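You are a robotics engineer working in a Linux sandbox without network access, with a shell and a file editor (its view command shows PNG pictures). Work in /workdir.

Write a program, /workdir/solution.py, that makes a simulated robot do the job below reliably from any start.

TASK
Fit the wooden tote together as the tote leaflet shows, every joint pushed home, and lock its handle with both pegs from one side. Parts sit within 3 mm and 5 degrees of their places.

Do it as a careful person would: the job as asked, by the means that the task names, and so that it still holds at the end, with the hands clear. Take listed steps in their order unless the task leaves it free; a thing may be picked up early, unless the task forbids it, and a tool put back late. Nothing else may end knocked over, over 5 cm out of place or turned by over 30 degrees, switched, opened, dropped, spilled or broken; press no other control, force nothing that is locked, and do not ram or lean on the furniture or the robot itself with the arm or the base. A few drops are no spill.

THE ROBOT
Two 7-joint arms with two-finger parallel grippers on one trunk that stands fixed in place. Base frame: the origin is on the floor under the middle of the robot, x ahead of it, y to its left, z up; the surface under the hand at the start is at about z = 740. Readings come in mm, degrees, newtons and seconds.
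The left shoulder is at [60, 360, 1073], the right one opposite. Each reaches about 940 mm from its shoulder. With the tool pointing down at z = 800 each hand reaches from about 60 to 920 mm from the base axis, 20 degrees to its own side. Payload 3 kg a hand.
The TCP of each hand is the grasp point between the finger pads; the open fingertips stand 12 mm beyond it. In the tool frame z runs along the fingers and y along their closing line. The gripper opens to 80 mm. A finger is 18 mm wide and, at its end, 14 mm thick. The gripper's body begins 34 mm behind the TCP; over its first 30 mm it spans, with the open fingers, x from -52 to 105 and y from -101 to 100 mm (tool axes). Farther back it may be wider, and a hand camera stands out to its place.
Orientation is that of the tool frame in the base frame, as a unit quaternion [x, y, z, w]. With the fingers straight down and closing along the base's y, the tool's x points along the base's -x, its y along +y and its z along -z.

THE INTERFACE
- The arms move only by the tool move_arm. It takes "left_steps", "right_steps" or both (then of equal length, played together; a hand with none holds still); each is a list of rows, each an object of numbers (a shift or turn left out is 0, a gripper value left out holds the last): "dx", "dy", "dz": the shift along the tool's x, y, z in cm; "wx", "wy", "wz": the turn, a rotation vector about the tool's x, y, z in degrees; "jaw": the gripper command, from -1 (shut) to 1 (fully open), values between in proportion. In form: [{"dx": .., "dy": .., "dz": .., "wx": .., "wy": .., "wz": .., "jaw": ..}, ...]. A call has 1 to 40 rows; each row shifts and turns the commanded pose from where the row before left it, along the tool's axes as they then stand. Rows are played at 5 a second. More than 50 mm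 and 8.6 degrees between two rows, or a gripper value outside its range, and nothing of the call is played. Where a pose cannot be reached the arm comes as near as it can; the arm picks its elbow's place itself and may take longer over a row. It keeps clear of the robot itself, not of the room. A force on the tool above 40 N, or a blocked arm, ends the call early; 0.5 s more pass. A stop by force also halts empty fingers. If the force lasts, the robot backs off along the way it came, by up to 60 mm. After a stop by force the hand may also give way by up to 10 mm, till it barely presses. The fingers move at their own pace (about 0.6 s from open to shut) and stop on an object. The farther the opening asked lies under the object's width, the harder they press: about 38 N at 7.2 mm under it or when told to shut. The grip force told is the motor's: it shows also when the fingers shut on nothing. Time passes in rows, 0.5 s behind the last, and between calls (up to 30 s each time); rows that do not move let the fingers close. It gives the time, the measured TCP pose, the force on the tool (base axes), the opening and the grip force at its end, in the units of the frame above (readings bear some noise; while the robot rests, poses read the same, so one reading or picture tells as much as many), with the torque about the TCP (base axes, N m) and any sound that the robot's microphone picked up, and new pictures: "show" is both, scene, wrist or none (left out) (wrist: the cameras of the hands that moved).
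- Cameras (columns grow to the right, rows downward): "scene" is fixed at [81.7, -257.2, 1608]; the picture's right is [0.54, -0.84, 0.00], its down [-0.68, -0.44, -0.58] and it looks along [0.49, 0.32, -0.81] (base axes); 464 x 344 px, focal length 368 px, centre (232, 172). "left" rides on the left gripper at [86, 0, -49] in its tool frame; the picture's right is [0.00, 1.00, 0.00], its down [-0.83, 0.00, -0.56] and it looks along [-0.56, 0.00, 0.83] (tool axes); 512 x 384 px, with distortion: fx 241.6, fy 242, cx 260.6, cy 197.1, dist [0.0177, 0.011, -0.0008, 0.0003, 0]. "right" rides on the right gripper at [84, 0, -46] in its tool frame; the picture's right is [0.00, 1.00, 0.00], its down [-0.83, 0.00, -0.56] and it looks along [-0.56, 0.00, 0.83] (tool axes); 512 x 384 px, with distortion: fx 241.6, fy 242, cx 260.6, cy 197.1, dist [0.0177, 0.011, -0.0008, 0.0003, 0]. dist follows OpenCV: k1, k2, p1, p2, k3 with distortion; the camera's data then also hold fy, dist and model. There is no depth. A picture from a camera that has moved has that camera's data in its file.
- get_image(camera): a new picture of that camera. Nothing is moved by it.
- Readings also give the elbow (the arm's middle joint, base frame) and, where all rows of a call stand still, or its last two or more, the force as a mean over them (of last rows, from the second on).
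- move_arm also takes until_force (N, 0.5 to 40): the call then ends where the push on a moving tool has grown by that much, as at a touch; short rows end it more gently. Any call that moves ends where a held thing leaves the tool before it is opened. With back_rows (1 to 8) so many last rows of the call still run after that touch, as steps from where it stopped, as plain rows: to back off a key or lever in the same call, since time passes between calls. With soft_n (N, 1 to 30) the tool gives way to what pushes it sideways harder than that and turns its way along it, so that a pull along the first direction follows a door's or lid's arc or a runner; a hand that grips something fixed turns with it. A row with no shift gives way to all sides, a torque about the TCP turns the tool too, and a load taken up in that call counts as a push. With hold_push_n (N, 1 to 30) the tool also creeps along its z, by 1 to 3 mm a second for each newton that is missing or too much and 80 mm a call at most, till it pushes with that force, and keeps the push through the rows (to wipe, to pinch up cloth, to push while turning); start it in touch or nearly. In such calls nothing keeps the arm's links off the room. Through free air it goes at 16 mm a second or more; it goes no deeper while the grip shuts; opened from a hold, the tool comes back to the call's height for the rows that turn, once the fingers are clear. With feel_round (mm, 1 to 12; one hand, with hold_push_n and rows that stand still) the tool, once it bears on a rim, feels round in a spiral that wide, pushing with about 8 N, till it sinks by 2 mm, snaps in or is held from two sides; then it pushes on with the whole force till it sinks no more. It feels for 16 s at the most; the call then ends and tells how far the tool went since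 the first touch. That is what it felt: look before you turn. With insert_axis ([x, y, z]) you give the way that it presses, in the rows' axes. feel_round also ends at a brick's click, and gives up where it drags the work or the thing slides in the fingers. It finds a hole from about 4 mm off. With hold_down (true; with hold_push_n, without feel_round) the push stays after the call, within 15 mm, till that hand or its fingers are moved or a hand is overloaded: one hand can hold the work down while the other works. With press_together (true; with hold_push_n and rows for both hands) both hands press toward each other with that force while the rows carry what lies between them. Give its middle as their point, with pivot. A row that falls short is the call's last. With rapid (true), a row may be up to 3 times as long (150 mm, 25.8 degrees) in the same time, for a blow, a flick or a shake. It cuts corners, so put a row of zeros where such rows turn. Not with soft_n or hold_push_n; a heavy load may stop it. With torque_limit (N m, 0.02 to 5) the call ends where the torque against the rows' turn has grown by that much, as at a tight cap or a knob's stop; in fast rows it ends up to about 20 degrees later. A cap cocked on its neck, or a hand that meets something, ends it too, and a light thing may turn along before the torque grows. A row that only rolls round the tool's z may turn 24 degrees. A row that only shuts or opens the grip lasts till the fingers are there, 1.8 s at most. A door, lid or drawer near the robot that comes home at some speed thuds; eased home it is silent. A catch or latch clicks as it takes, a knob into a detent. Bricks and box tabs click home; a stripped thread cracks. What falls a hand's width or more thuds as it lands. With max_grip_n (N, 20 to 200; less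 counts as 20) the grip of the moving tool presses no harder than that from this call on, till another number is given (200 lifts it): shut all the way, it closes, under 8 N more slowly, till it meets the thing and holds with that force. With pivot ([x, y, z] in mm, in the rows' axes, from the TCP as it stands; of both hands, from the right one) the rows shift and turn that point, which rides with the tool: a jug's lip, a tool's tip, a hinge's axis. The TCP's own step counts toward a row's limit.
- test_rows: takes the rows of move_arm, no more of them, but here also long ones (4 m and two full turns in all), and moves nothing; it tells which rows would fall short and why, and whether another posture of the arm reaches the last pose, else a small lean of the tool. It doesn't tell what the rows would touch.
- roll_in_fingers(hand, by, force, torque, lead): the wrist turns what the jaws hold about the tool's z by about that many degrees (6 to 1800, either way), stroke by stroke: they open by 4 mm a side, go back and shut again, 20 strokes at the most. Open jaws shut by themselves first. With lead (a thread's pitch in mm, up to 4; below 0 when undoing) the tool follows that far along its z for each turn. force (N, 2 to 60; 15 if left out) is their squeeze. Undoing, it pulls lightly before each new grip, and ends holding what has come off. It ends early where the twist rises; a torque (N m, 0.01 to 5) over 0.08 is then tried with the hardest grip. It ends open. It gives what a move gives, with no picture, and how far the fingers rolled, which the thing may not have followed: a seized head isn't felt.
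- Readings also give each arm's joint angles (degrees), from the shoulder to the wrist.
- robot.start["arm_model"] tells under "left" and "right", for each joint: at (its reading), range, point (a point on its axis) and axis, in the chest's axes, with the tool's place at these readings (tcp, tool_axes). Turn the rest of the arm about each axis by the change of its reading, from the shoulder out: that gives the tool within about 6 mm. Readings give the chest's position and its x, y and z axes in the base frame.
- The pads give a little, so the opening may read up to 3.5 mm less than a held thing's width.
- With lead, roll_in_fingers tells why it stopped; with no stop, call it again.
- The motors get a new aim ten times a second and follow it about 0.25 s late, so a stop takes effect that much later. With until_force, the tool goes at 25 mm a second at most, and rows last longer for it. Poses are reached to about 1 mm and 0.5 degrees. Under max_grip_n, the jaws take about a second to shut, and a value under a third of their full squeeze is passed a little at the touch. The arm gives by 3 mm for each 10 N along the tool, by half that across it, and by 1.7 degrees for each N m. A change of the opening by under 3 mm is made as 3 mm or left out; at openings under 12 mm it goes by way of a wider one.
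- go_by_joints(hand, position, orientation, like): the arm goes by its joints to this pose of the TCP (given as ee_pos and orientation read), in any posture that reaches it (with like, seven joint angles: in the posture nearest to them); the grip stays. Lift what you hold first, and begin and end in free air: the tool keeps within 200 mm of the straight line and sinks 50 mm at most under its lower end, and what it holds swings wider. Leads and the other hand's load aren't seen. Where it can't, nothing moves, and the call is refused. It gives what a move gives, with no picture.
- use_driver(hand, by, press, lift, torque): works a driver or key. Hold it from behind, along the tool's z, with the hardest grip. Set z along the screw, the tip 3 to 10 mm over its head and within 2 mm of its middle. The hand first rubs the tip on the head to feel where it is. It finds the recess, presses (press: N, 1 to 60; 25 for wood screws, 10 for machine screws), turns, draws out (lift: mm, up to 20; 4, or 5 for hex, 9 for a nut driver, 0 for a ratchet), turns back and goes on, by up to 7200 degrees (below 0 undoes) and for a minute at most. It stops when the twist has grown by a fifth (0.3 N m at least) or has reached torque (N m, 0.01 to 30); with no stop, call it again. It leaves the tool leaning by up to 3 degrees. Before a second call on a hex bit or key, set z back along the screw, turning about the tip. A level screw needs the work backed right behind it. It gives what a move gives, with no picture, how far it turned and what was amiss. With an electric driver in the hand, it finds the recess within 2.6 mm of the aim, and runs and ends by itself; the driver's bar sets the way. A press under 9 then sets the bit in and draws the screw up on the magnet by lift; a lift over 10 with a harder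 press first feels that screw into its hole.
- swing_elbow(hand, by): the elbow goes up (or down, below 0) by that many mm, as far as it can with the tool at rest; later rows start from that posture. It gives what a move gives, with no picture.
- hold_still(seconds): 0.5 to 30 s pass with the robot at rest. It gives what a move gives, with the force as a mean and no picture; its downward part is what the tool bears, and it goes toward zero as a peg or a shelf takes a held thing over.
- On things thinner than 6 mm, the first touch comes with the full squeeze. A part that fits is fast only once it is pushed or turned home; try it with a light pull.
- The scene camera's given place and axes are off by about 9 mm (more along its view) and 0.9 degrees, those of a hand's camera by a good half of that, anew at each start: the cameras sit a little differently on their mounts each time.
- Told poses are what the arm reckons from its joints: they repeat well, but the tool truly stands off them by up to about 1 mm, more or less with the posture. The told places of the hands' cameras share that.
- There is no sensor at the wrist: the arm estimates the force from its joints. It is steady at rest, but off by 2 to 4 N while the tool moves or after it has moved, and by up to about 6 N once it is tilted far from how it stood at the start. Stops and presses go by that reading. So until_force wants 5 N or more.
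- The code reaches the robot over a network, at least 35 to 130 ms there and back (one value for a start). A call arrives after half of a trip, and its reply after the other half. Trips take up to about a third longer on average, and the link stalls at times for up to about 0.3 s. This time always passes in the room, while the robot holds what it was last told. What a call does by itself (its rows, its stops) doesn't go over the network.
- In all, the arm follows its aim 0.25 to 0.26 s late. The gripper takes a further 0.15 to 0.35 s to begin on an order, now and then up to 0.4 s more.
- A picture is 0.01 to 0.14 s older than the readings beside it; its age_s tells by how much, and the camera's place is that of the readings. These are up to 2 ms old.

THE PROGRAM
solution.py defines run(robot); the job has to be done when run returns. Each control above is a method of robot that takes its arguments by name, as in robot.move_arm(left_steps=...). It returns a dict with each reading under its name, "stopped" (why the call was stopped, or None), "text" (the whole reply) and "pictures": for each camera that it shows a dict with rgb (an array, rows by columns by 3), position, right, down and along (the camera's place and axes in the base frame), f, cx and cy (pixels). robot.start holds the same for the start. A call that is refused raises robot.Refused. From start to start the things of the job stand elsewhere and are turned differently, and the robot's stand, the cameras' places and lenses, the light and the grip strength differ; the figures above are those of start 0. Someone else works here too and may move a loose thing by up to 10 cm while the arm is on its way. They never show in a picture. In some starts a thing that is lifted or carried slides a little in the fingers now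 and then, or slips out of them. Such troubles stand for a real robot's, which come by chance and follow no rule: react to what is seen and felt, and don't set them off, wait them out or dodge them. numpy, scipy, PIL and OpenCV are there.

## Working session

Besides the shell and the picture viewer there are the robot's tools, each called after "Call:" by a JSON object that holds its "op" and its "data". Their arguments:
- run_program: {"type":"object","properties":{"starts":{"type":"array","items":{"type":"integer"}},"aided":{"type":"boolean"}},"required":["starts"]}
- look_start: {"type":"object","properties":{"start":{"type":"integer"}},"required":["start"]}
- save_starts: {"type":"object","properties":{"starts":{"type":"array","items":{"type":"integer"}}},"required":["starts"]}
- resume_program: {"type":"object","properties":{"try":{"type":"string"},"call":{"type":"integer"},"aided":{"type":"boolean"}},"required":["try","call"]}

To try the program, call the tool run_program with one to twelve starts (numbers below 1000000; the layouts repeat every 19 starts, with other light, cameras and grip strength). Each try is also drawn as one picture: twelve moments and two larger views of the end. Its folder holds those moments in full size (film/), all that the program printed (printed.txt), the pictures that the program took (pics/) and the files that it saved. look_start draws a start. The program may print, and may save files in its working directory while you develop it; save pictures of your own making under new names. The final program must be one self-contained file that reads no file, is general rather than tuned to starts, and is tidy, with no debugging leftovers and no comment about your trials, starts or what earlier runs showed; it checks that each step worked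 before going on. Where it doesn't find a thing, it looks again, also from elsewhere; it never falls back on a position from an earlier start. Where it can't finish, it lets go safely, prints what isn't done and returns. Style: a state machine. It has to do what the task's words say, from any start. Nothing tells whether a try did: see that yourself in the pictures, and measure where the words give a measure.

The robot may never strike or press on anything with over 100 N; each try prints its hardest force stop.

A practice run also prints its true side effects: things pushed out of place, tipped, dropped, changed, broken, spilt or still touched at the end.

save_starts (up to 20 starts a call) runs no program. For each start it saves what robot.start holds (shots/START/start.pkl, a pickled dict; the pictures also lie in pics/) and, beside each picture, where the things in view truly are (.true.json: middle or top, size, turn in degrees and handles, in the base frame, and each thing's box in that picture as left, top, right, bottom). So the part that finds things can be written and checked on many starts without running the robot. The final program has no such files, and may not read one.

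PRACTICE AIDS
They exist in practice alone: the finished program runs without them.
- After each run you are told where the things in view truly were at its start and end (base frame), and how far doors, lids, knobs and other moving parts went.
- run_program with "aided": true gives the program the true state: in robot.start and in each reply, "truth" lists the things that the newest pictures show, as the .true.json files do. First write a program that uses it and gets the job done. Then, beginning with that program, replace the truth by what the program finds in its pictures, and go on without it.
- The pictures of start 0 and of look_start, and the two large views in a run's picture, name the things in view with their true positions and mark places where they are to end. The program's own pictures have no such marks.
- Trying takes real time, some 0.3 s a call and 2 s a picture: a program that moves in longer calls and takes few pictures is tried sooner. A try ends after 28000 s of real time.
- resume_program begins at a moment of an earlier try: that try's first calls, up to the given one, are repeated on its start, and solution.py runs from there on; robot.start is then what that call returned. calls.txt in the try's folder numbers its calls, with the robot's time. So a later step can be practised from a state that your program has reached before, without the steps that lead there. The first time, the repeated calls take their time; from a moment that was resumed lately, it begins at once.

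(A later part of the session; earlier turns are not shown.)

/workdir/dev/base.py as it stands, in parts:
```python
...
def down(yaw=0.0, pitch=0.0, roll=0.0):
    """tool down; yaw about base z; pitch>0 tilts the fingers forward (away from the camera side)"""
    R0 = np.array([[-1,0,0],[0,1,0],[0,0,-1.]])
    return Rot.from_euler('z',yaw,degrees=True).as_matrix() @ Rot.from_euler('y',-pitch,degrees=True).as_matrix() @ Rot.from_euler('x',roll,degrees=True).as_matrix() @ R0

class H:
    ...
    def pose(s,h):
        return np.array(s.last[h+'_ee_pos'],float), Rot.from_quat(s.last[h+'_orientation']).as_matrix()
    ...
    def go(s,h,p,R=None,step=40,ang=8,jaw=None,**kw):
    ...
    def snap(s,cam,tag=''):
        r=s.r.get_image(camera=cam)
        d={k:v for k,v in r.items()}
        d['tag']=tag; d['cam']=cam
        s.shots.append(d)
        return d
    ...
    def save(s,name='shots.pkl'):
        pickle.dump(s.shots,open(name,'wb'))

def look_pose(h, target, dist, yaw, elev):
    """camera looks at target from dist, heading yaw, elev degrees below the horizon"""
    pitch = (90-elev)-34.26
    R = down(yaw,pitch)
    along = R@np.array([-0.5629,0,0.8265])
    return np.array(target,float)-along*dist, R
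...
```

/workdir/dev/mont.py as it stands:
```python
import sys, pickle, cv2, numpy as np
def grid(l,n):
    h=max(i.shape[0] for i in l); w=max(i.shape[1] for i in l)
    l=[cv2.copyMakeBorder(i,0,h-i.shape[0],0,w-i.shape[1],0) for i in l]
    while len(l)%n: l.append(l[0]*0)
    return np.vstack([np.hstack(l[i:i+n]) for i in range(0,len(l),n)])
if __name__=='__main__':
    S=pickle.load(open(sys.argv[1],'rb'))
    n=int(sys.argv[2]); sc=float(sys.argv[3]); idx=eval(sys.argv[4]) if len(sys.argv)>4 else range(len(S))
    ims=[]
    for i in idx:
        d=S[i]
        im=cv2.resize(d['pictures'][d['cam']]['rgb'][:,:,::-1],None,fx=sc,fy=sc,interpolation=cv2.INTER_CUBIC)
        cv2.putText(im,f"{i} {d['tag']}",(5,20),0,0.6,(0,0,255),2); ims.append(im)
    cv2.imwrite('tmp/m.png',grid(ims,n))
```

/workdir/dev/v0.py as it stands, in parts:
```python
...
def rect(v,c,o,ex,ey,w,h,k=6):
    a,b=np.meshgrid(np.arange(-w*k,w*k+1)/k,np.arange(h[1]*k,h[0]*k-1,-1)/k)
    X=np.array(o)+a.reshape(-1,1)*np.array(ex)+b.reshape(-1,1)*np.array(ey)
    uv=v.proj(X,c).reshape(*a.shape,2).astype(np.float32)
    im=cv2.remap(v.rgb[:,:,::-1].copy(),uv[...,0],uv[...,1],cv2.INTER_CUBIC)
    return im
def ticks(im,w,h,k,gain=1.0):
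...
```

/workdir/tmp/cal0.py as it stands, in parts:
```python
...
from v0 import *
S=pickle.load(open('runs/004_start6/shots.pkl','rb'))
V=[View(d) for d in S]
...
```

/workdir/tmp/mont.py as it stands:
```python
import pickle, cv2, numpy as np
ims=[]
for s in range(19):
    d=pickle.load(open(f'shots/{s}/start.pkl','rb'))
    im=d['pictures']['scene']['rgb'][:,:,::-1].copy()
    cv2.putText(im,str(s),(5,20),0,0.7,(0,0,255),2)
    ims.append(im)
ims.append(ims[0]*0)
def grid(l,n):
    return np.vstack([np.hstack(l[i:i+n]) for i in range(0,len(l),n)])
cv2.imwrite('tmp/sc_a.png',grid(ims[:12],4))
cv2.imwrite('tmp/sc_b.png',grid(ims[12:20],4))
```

View /workdir/tmp/m.png

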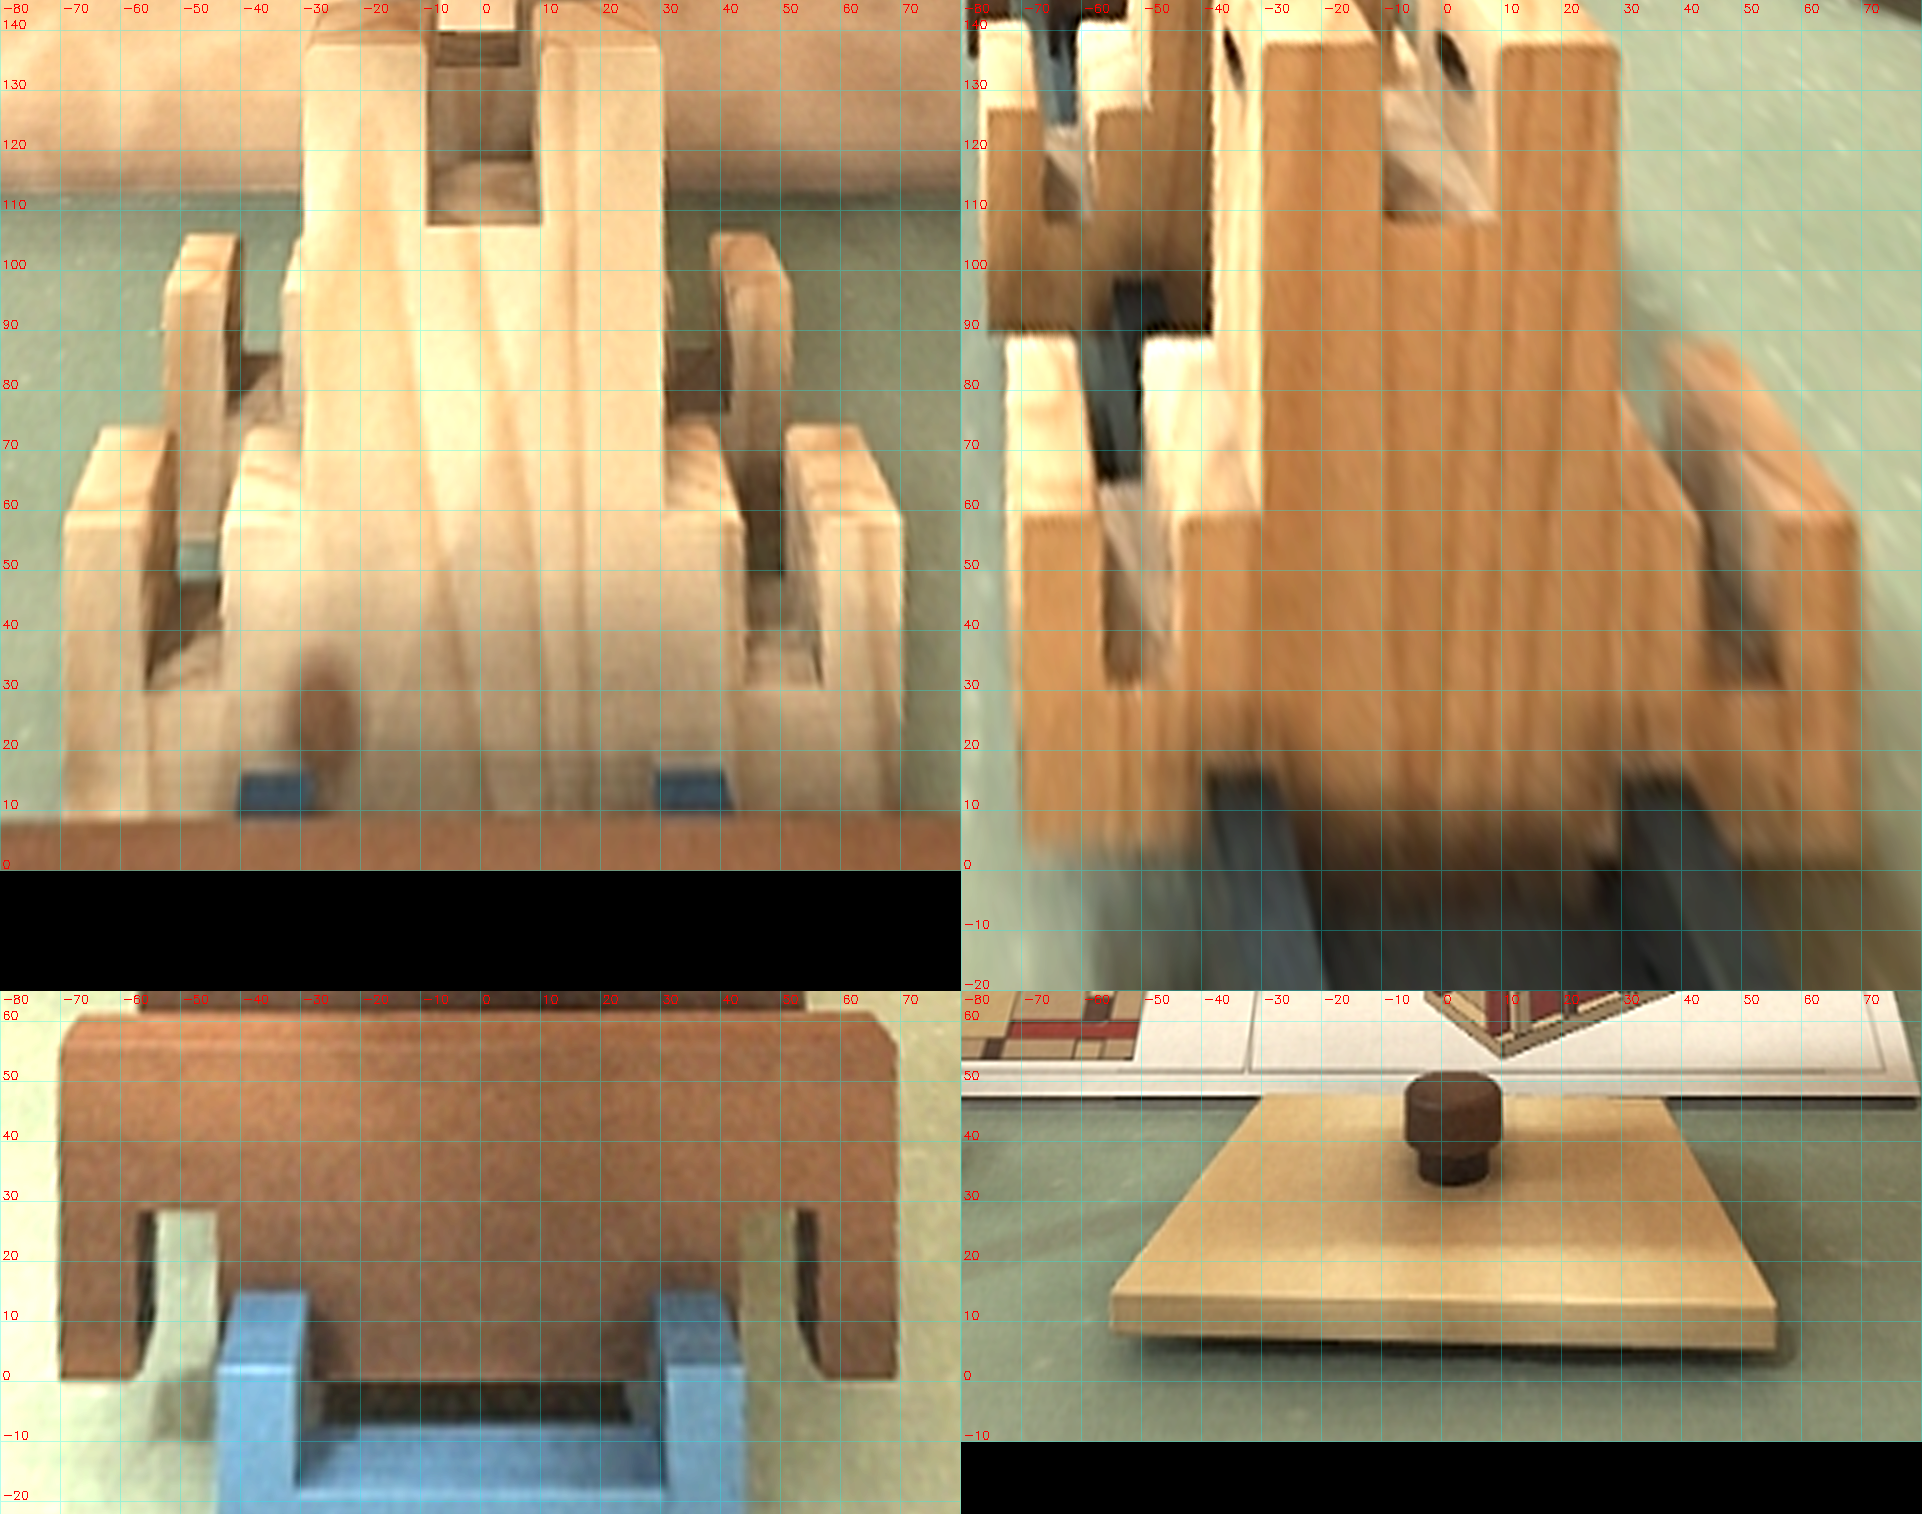

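```bash
cd /workdir; cat >> dev/base.py <<'E'

def rodr(a,t):
    K=np.array([[0,-a[2],a[1]],[a[2],0,-a[0]],[-a[1],a[0],0]])
    return np.eye(3)+np.sin(t)*K+(1-np.cos(t))*K@K
class Kin:
    def __init__(s,start,h):
        m=start['arm_model'][h]; C=np.array(start['chest axes']).T; c=np.array(start['chest position'])
        s.q0=np.array(m['at']); s.lim=np.array(m['range']); s.P=np.array(m['point'])@C.T+c
        s.A=np.array(m['axis'])@C.T; s.A/=np.linalg.norm(s.A,axis=1)[:,None]
        s.p=C@np.array(m['tcp'])+c; s.R=C@np.array(m['tool_axes']).T
    def fk(s,q):
        R=np.eye(3); t=np.zeros(3); P=[];A=[]
        for i in range(7):
            P.append(R@s.P[i]+t); A.append(R@s.A[i])
            Ri=rodr(s.A[i],np.radians(q[i]-s.q0[i])); t=t+R@(s.P[i]-Ri@s.P[i]); R=R@Ri
        return R@s.p+t,R@s.R,np.array(P),np.array(A)
    def ik(s,p,R,q,j3=0):
        q=np.array(q,float)
        for it in range(60):
            pp,RR,P,A=s.fk(q)
            e=np.r_[p-pp,300*Rot.from_matrix(R@RR.T).as_rotvec(),100*np.radians(j3-q[2])]
            J=np.vstack([np.cross(A,pp-P).T,300*A.T,100*np.eye(7)[2]])
            d=np.degrees(np.linalg.solve(J.T@J+100*np.eye(7),J.T@e))
            d*=min(1,20/max(abs(d).max(),1e-9)); q=np.clip(q+d,s.lim[:,0]+3,s.lim[:,1]-3)
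            if abs(d).max()<0.01: break
        return q,np.linalg.norm(e[:6])
def jgo(H_,h,p,R,j3=0):
    K=Kin(H_.r.start,h); q,e=K.ik(np.array(p,float),R,H_.last[h+'_joint angles'],j3)
    t0=H_.last['time_s']
    try:
        H_.last=H_.r.go_by_joints(hand=h,position=[float(x) for x in p],orientation=[float(x) for x in Rot.from_matrix(R).as_quat()],like=[float(x) for x in q])
    except H_.r.Refused as ex:
        print('REFUSED',ex); return
    p1,R1=H_.pose(h)
    print('jgo',h,np.round(p,1),'ik',round(e,2),q.round(1),'got',H_.last[h+'_joint angles'],'err',np.round(p1-p,1),np.round(Rot.from_matrix(R1@R.T).as_rotvec(degrees=True),2),H_.last['stopped'],round(H_.last['time_s']-t0,1))
def jlook(H_,h,target,dist,yaw,elev,tag,j3=0):
    c,R=look_pose(h,target,dist,yaw,elev)
    jgo(H_,h,c-R@np.array([86,0,-49.3]),R,j3)
    return snap2(H_,h,tag)
def snap2(H_,h,tag):
    H_.last=H_.r.hold_still(seconds=0.5)
    d=H_.snap(h,tag); d['tcp']=H_.pose(h); d['poses']={k:H_.pose(k) for k in('left','right')}; d['last']={k:v for k,v in H_.last.items() if k!='pictures'}
    return d
def jaw(H_,h,mm,**kw):
    H_.last=H_.r.move_arm(**{h+'_steps':[dict(jaw=float(np.clip(mm/40-1,-1,1)))]+[{}]*3},**kw)
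    print('jaw',h,mm,H_.last[h+'_finger_gap'],H_.last[h+'_gripper_force'],H_.last[h+'_force'],H_.last['stopped'])
E
cat > dev/e3.py <<'E'
def run(robot):
    h=H(robot)
    F=(584,42,758)
    jgo(h,'left',(520,350,1080),down(0))
    print(h.last['text'])
    jlook(h,'right',F,260,30,80,'floor')
    jlook(h,'right',F,230,100,60,'floor')
    jlook(h,'right',F,200,-10,56,'floor')
    jgo(h,'right',(450,-300,1050),down(0))
    jgo(h,'left',(500,150,1000),down(0))
    jlook(h,'right',(480,150,1060),300,90,10,'hand')
    jgo(h,'left',(500,150,1000),down(90))
    snap2(h,'right','hand')
    jgo(h,'left',(500,150,1000),down(-90))
    snap2(h,'right','hand')
    jaw(h,'left',12)
    snap2(h,'right','hand')
    jaw(h,'left',80)
    jgo(h,'left',(582,403,1000),down(90))
    h.go('left',(582,403,930),down(90))
    snap2(h,'left','pre')
    h.go('left',(582,403,872),down(90),step=15)
    snap2(h,'left','pre')
    jaw(h,'left',0)
    snap2(h,'left','grip')
    h.go('left',(582,403,912),down(90),step=8)
    h.go('left',(582,403,1050),down(90))
    snap2(h,'left','held')
    jgo(h,'left',(480,100,1090),down(0))
    snap2(h,'left','held')
    jgo(h,'left',(480,60,1100),down(90))
    snap2(h,'left','held')
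    snap2(h,'right','end')
    jgo(h,'left',(480,20,1140),down(90))
    snap2(h,'right','end')
    jgo(h,'left',(480,60,1120),down(20))
    snap2(h,'right','end')
    h.save()
E
cat dev/base.py dev/e3.py > solution.py
```

```text
(no output)
```

Call:
{"op": "run_program", "data": {"starts": [6]}}

```text
start 6: the program ran to its end; ended at 70 s after 53 calls; force stops 0; side effects: tote end2 is still touched; picture: runs/005_start6/film.png
truly, at the start (base frame, mm): tote floor middle [584.0, 42.0, 749.0], turned 123.0 degrees; tote end middle [582.0, 455.0, 819.0], turned 0.0 degrees; tote side middle [668.0, -197.0, 788.0], turned -86.0 degrees; tote divider middle [582.0, 351.0, 788.0], turned 0.0 degrees; locking peg middle [498.0, -183.0, 760.0], turned 103.0 degrees; tote end middle [582.0, 403.0, 819.0], turned 0.0 degrees; tote side middle [720.0, -194.0, 788.0], turned -86.0 degrees; tote divider middle [583.0, 301.0, 788.0], turned 0.0 degrees; locking peg middle [510.0, -231.0, 760.0], turned 103.0 degrees; tote lid middle [779.0, 177.0, 756.0], turned 2.0 degrees; tote handle middle [790.0, -91.0, 755.0], turned -91.0 degrees; long board stand middle [582.0, 378.0, 758.0], turned -90.0 degrees; peg rest middle [507.0, -207.0, 750.0], turned -77.0 degrees; tote leaflet middle [941.0, 110.0, 873.0], turned -90.0 degrees; wing nut middle [559.0, -430.0, 752.0], turned 110.0 degrees; wing nut middle [559.0, -505.0, 752.0], turned 110.0 degrees
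truly, at the end (base frame, mm): tote floor middle [584.0, 42.0, 749.0], turned 123.0 degrees; tote end middle [582.0, 455.0, 819.0], turned 0.0 degrees; tote side middle [668.0, -197.0, 788.0], turned -86.0 degrees; tote divider middle [582.0, 351.0, 788.0], turned 0.0 degrees; locking peg middle [498.0, -183.0, 760.0], turned 103.0 degrees; tote end middle [480.0, 59.0, 1067.0], turned -70.0 degrees; tote side middle [720.0, -194.0, 788.0], turned -86.0 degrees; tote divider middle [583.0, 301.0, 788.0], turned 0.0 degrees; locking peg middle [510.0, -231.0, 760.0], turned 103.0 degrees; tote lid middle [779.0, 177.0, 756.0], turned 2.0 degrees; tote handle middle [790.0, -91.0, 755.0], turned -91.0 degrees; peg rest middle [507.0, -207.0, 750.0], turned -77.0 degrees
t [558.3  46.5 874.1] ik 0.0 [ 39.2  30.5  -0.  106.    0.3  43.6  49. ] got [40.4, 30.6, -1.3, 105.9, 1.3, 43.7, 48.4] err [-0.2  0.5 -0.4] [-0.02  0.09  0.02] None 3.6
jgo right [ 450 -300 1050] ik 0.02 [  8.7 -25.5   0.  148.    0.   57.5   8.7] got [8.7, -25.6, 0.1, 148.1, -0.2, 57.4, 8.7] err [-0.2 -0.6  0. ] [-0.23 -0.23  0.11] None 2.5
jgo left [ 500  150 1000] ik 0.04 [ 25.5  -5.   -0.  135.7  -0.   49.3  25.5] got [23.8, -5.0, 1.7, 135.7, 0.3, 49.2, 25.1] err [ 0.1  0.  -0.2] [-0.11  0.   -0.23] None 2.2
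jgo right [ 480.   -50.1 1139.3] ik 0.0 [ 26.6 -15.6   0.  134.   54.3  52.  -94.8] got [28.6, -15.6, -1.7, 134.2, 53.9, 51.6, -94.6] err [-0.4  0.1 -0.2] [-0.05 -0.04 -0.11] None 3.3
jgo left [ 500  150 1000] ik 0.0 [ 25.5  -5.    0.  135.7  -0.   49.3 115.5] got [19.1, -5.1, 6.3, 135.8, 1.1, 49.3, 114.6] err [-0.1  0.   0.1] [-0.24  0.08 -0.08] None 3.7
jgo left [ 500  150 1000] ik 421.51 [ 2.550e+01 -5.200e+00 -0.000e+00  1.361e+02  1.000e-01  4.860e+01
 -4.000e+00] got [40.1, -5.3, -14.5, 135.8, -1.8, 49.2, -63.0] err [-0.4 -0.3  0.3] [ 0.   -0.16  0.08] None 5.1
jaw left 12 11.8 0.0 [0.1, 1.3, 1.2] None
jaw left 80 79.6 0.0 [0.2, 1.4, 1.2] None
jgo left [ 582  403 1000] ik 0.0 [ -4.7   0.8  -0.  128.7  -0.   50.5  85.3] got [18.7, 1.1, -23.5, 128.5, 0.8, 50.6, 84.8] err [ 0.4  0.4 -0.1] [-0.24  0.08  0.08] None 4.3
go left [582 403 930] err [-0.5 -0.6 -0.4] [ 0.24 -0.08  0.  ] None [0.1, 0.3, 0.0] [18.1, 8.1, -22.6, 132.1, 4.4, 40.3, 82.3] 45.7
go left [582 403 872] err [0.2 0.5 0. ] [-0.24  0.24 -0.16] None [-0.2, 0.6, 1.0] [16.2, 15.7, -20.4, 132.5, 10.3, 33.4, 77.9] 48.3
jaw left 0 59.8 34.9 [0.1, 0.8, 0.7] None
go left [582 403 912] err [ 0.1 -0.3  0. ] [ 0.32 -0.   -0.16] None [0.0, 0.7, -0.7] [17.5, 10.4, -22.0, 132.3, 5.9, 38.2, 81.1] 54.2
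go left [ 582  403 1050] err [-0.9  0.4 -0.5] [-0.24  0.08  0.4 ] None [0.5, 1.1, -1.3] [17.8, -3.1, -22.3, 125.2, -1.2, 57.7, 86.5] 55.6
jgo left [ 480  100 1090] ik 0.0 [ 31.8 -10.   -0.  127.1  -0.   62.9  31.8] got [31.4, -10.0, 0.4, 127.1, 0.0, 62.8, 32.0] err [-0.4 -0.5 -0.1] [ 0.11 -0.11  0.11] None 2.2
jgo left [ 480   60 1100] ik 49.88 [ 35.5  -6.6   0.  121.9   0.   64.7 116. ] got [-17.0, -10.3, 50.1, 121.6, 8.7, 65.4, 118.6] err [ 0.  -0.6 -0.2] [ 0.08  0.08 -0.4 ] None 3.0
REFUSED it found no way there; nothing moved
jgo left [ 480   60 1120] ik 0.0 [ 35.6  -7.3   0.  119.7  -0.   67.6  55.5] got [34.1, -7.2, 1.4, 119.6, 0.3, 67.7, 55.8] err [ 0.1 -0.5 -0.5] [-0.02  0.11  0.39] None 2.4
```

```bash
cd /workdir; cut -c1-260 runs/005_start6/printed.txt | head -28; python3 dev/mont.py runs/005_start6/shots.pkl 4 1 "[3,4,5,6,7,8,9,10,11,12,13,15]"
```

```text
jgo left [ 520  350 1080] ik 0.0 [  1.3 -15.4  -0.  134.1  -0.   61.2   1.2] got [3.2, -15.5, -2.0, 134.3, -0.4, 61.0, 1.3] err [0.2 0.5 0.1] [-0.23 -0.23 -0.23] None 1.6
time_s: 1.6
left_ee_pos: [520.2, 350.5, 1080.1]
left_orientation: [0.002, 1.0, -0.002, 0.002]
left_force: [-0.3, 1.5, -0.8]
left_ft_torque: [-0.15, 0.17, 0.03]
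left_finger_gap: 80.0
left_gripper_force: 0.1
left_joint angles: [3.2, -15.5, -2.0, 134.3, -0.4, 61.0, 1.3]
left_elbow: [55.0, 363.1, 1399.9]
right_ee_pos: [423.2, -312.3, 1050.6]
right_orientation: [-0.002, 1.0, 0.001, 0.0]
right_force: [-0.2, 1.6, 0.1]
right_ft_torque: [-0.18, 0.03, -0.04]
right_finger_gap: 80.0
right_gripper_force: 0.0
right_joint angles: [2.2, -31.3, 5.0, 152.3, 3.1, 58.9, 4.7]
right_elbow: [-33.9, -356.1, 1385.9]
chest position: [0.1, 0.0, 1073.0]
chest axes: [[1.0, 0.0003, 0.0], [-0.0003, 1.0, 0.0], [0.0, 0.0, 1.0]]
jgo right [595.3  48.5 933.8] ik 0.01 [36.5 47.9  0.  63.7  2.7 92.5  6.1] got [35.0, 47.8, 2.5, 64.0, 1.1, 92.3, 6.7] err [-0.6 -0.   0.1] [0.06 0.03 0.11] None 3.3
jgo right [589.7   9.6 901.6] ik 0.01 [ 35.7  29.    0.  103.4  -5.   49.5 -61. ] got [34.7, 28.8, 1.1, 103.7, -5.8, 49.2, -60.5] err [-0.5 -0.2  0.2] [ 0.13 -0.18  0.07] None 2.5
jgo right [558.3  46.5 874.1] ik 0.0 [ 39.2  30.5  -0.  106.    0.3  43.6  49. ] got [40.4, 30.6, -1.3, 105.9, 1.3, 43.7, 48.4] err [-0.2  0.5 -0.4] [-0.02  0.09  0.02] None 3.6
jgo right [ 450 -300 1050] ik 0.02 [  8.7 -25.5   0.  148.    0.   57.5   8.7] got [8.7, -25.6, 0.1, 148.1, -0.2, 57.4, 8.7] err [-0.2 -0.6  0. ] [-0.23 -0.23  0.11] None 2.5
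jgo left [ 500  150 1000] ik 0.04 [ 25.5  -5.   -0.  135.7  -0.   49.3  25.5] got [23.8, -5.0, 1.7, 135.7, 0.3, 49.2, 25.1] err [ 0.1  0.  -0.2] [-0.11  0.   -0.23] None 2.2
jgo right [ 480.   -50.1 1139.3] ik 0.0 [ 26.6 -15.6   0.  134.   54.3  52.  -94.8] got [28.6, -15.6, -1.7, 134.2, 53.9, 51.6, -94.6] err [-0.4  0.1 -0.2] [-0.05 -0.04 -0.11] None 3.3
jgo left [ 500  150 1000] ik 0.0 [ 25.5  -5.    0.  135.7  -0.   49.3 115.5] got [19.1, -5.1, 6.3, 135.8, 1.1, 49.3, 114.6] err [-0.1  0.   0.1] [-0.24  0.08 -0.08] None 3.7
jgo left [ 500  150 1000] ik 421.51 [ 2.550e+01 -5.200e+00 -0.000e+00  1.361e+02  1.000e-01  4.860e+01
```

View /workdir/tmp/m.png

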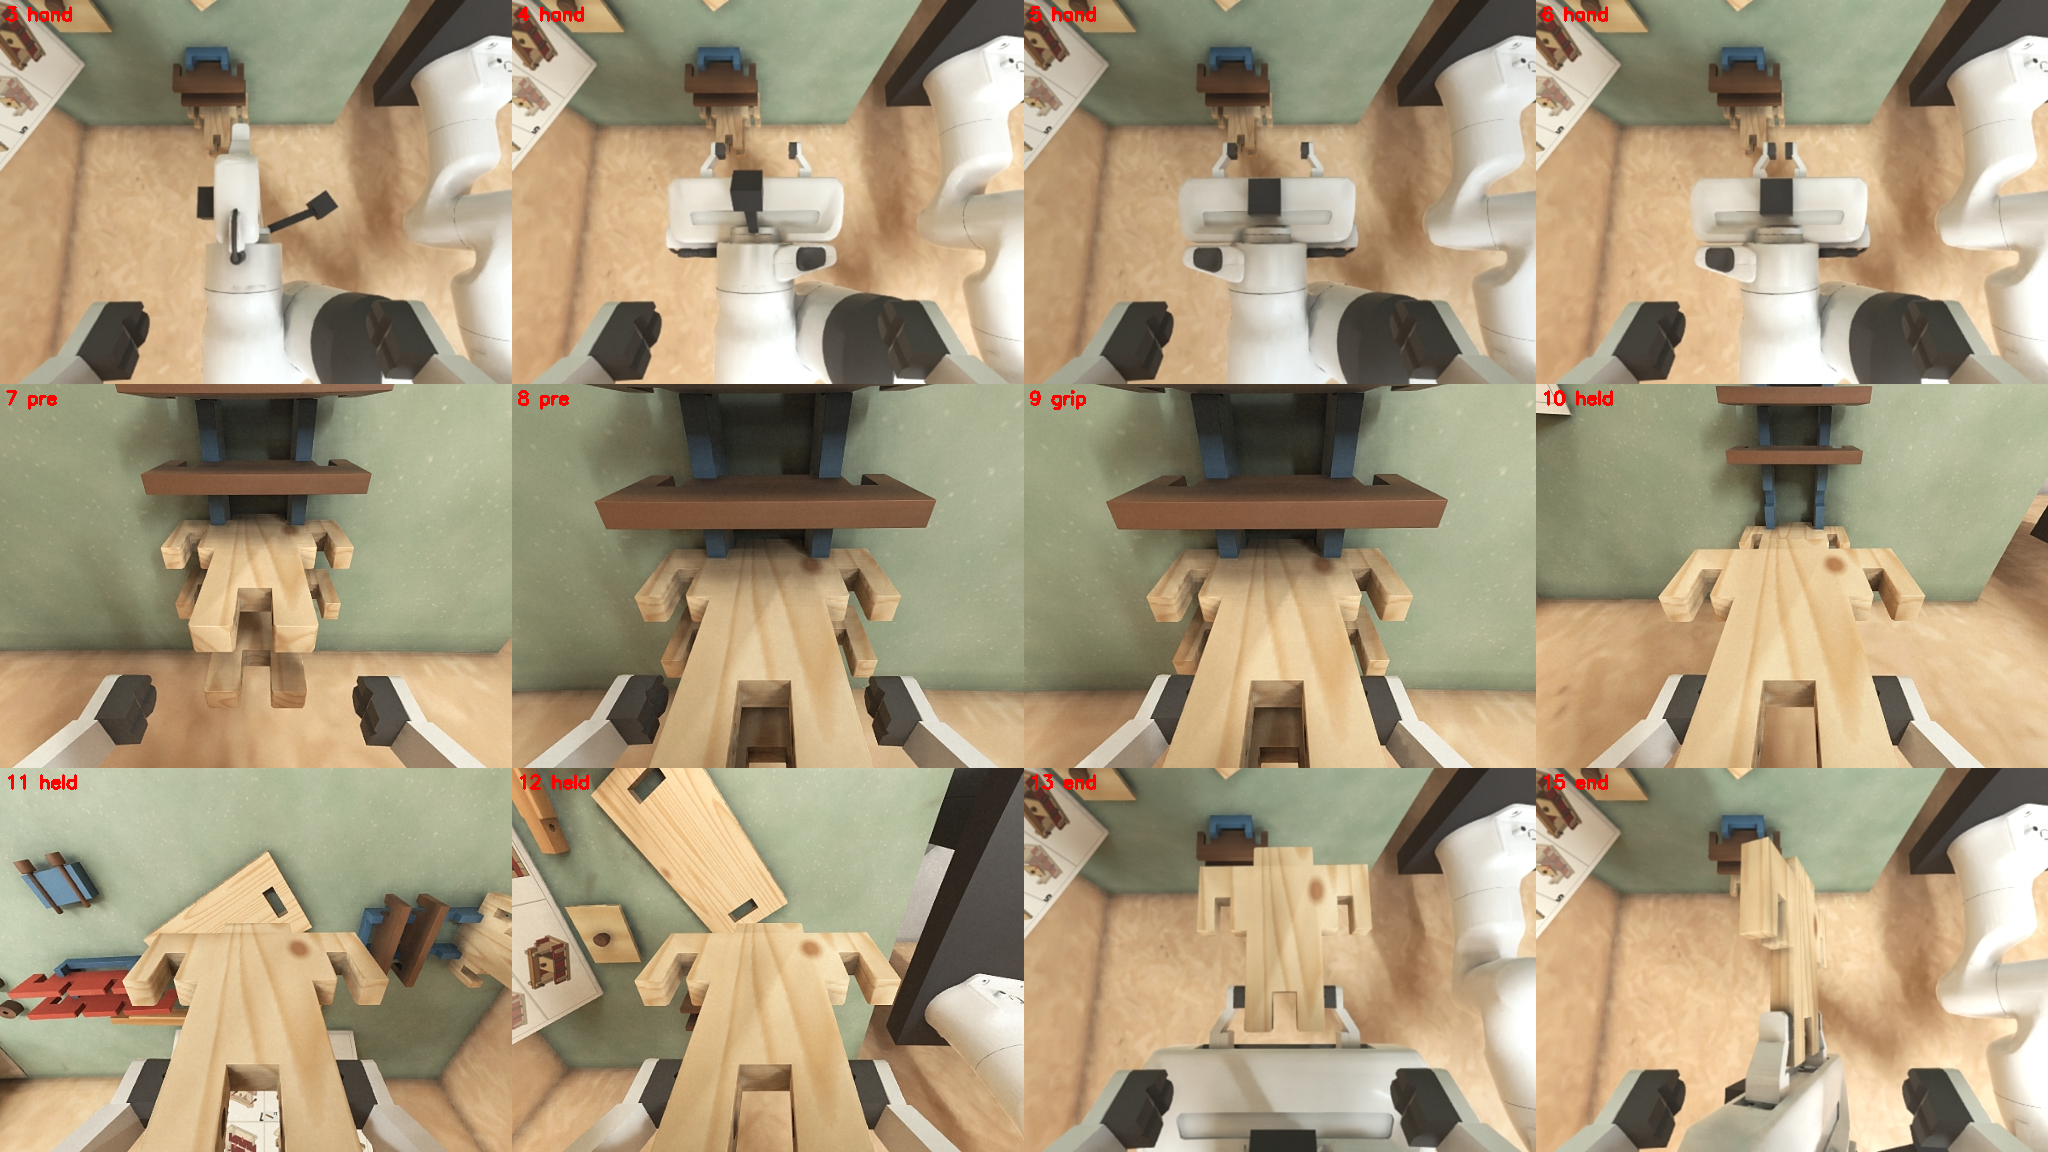

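```bash
cd /workdir; sed -e "s#runs/004_start6#runs/005_start6#" -e '/^for mode in/,$d' tmp/cal0.py > tmp/cal1.py; cat >> tmp/cal1.py <<'E'
x=run([0,1,2],0,0); c=x[6:]
from mont import grid
k=4
ims=[]
for i,g in((3,1.0),(4,1.0),(6,1.0)):
    p,R=S[i]['poses']['left']
    ims.append(ticks(rect(V[i],c,p,(1,0,0),(0,0,1),120,(-20,190),k),120,(-20,190),k,g))
p,R=S[13]['poses']['left']; print(p)
ims.append(ticks(rect(V[13],c,p+[0,-9,0],(1,0,0),(0,0,1),120,(-140,70),k),120,(-140,70),k,1))
cv2.imwrite('tmp/m.png',grid(ims,2))
E
python3 tmp/cal1.py
```

```text
0 0 [582.34  43.44 122.78 100.07  25.12   9.26  -3.61   4.09  13.32  -7.73 -11.08  12.9 ] mad 0.178
[ 479.7   59.7 1100.3]
```

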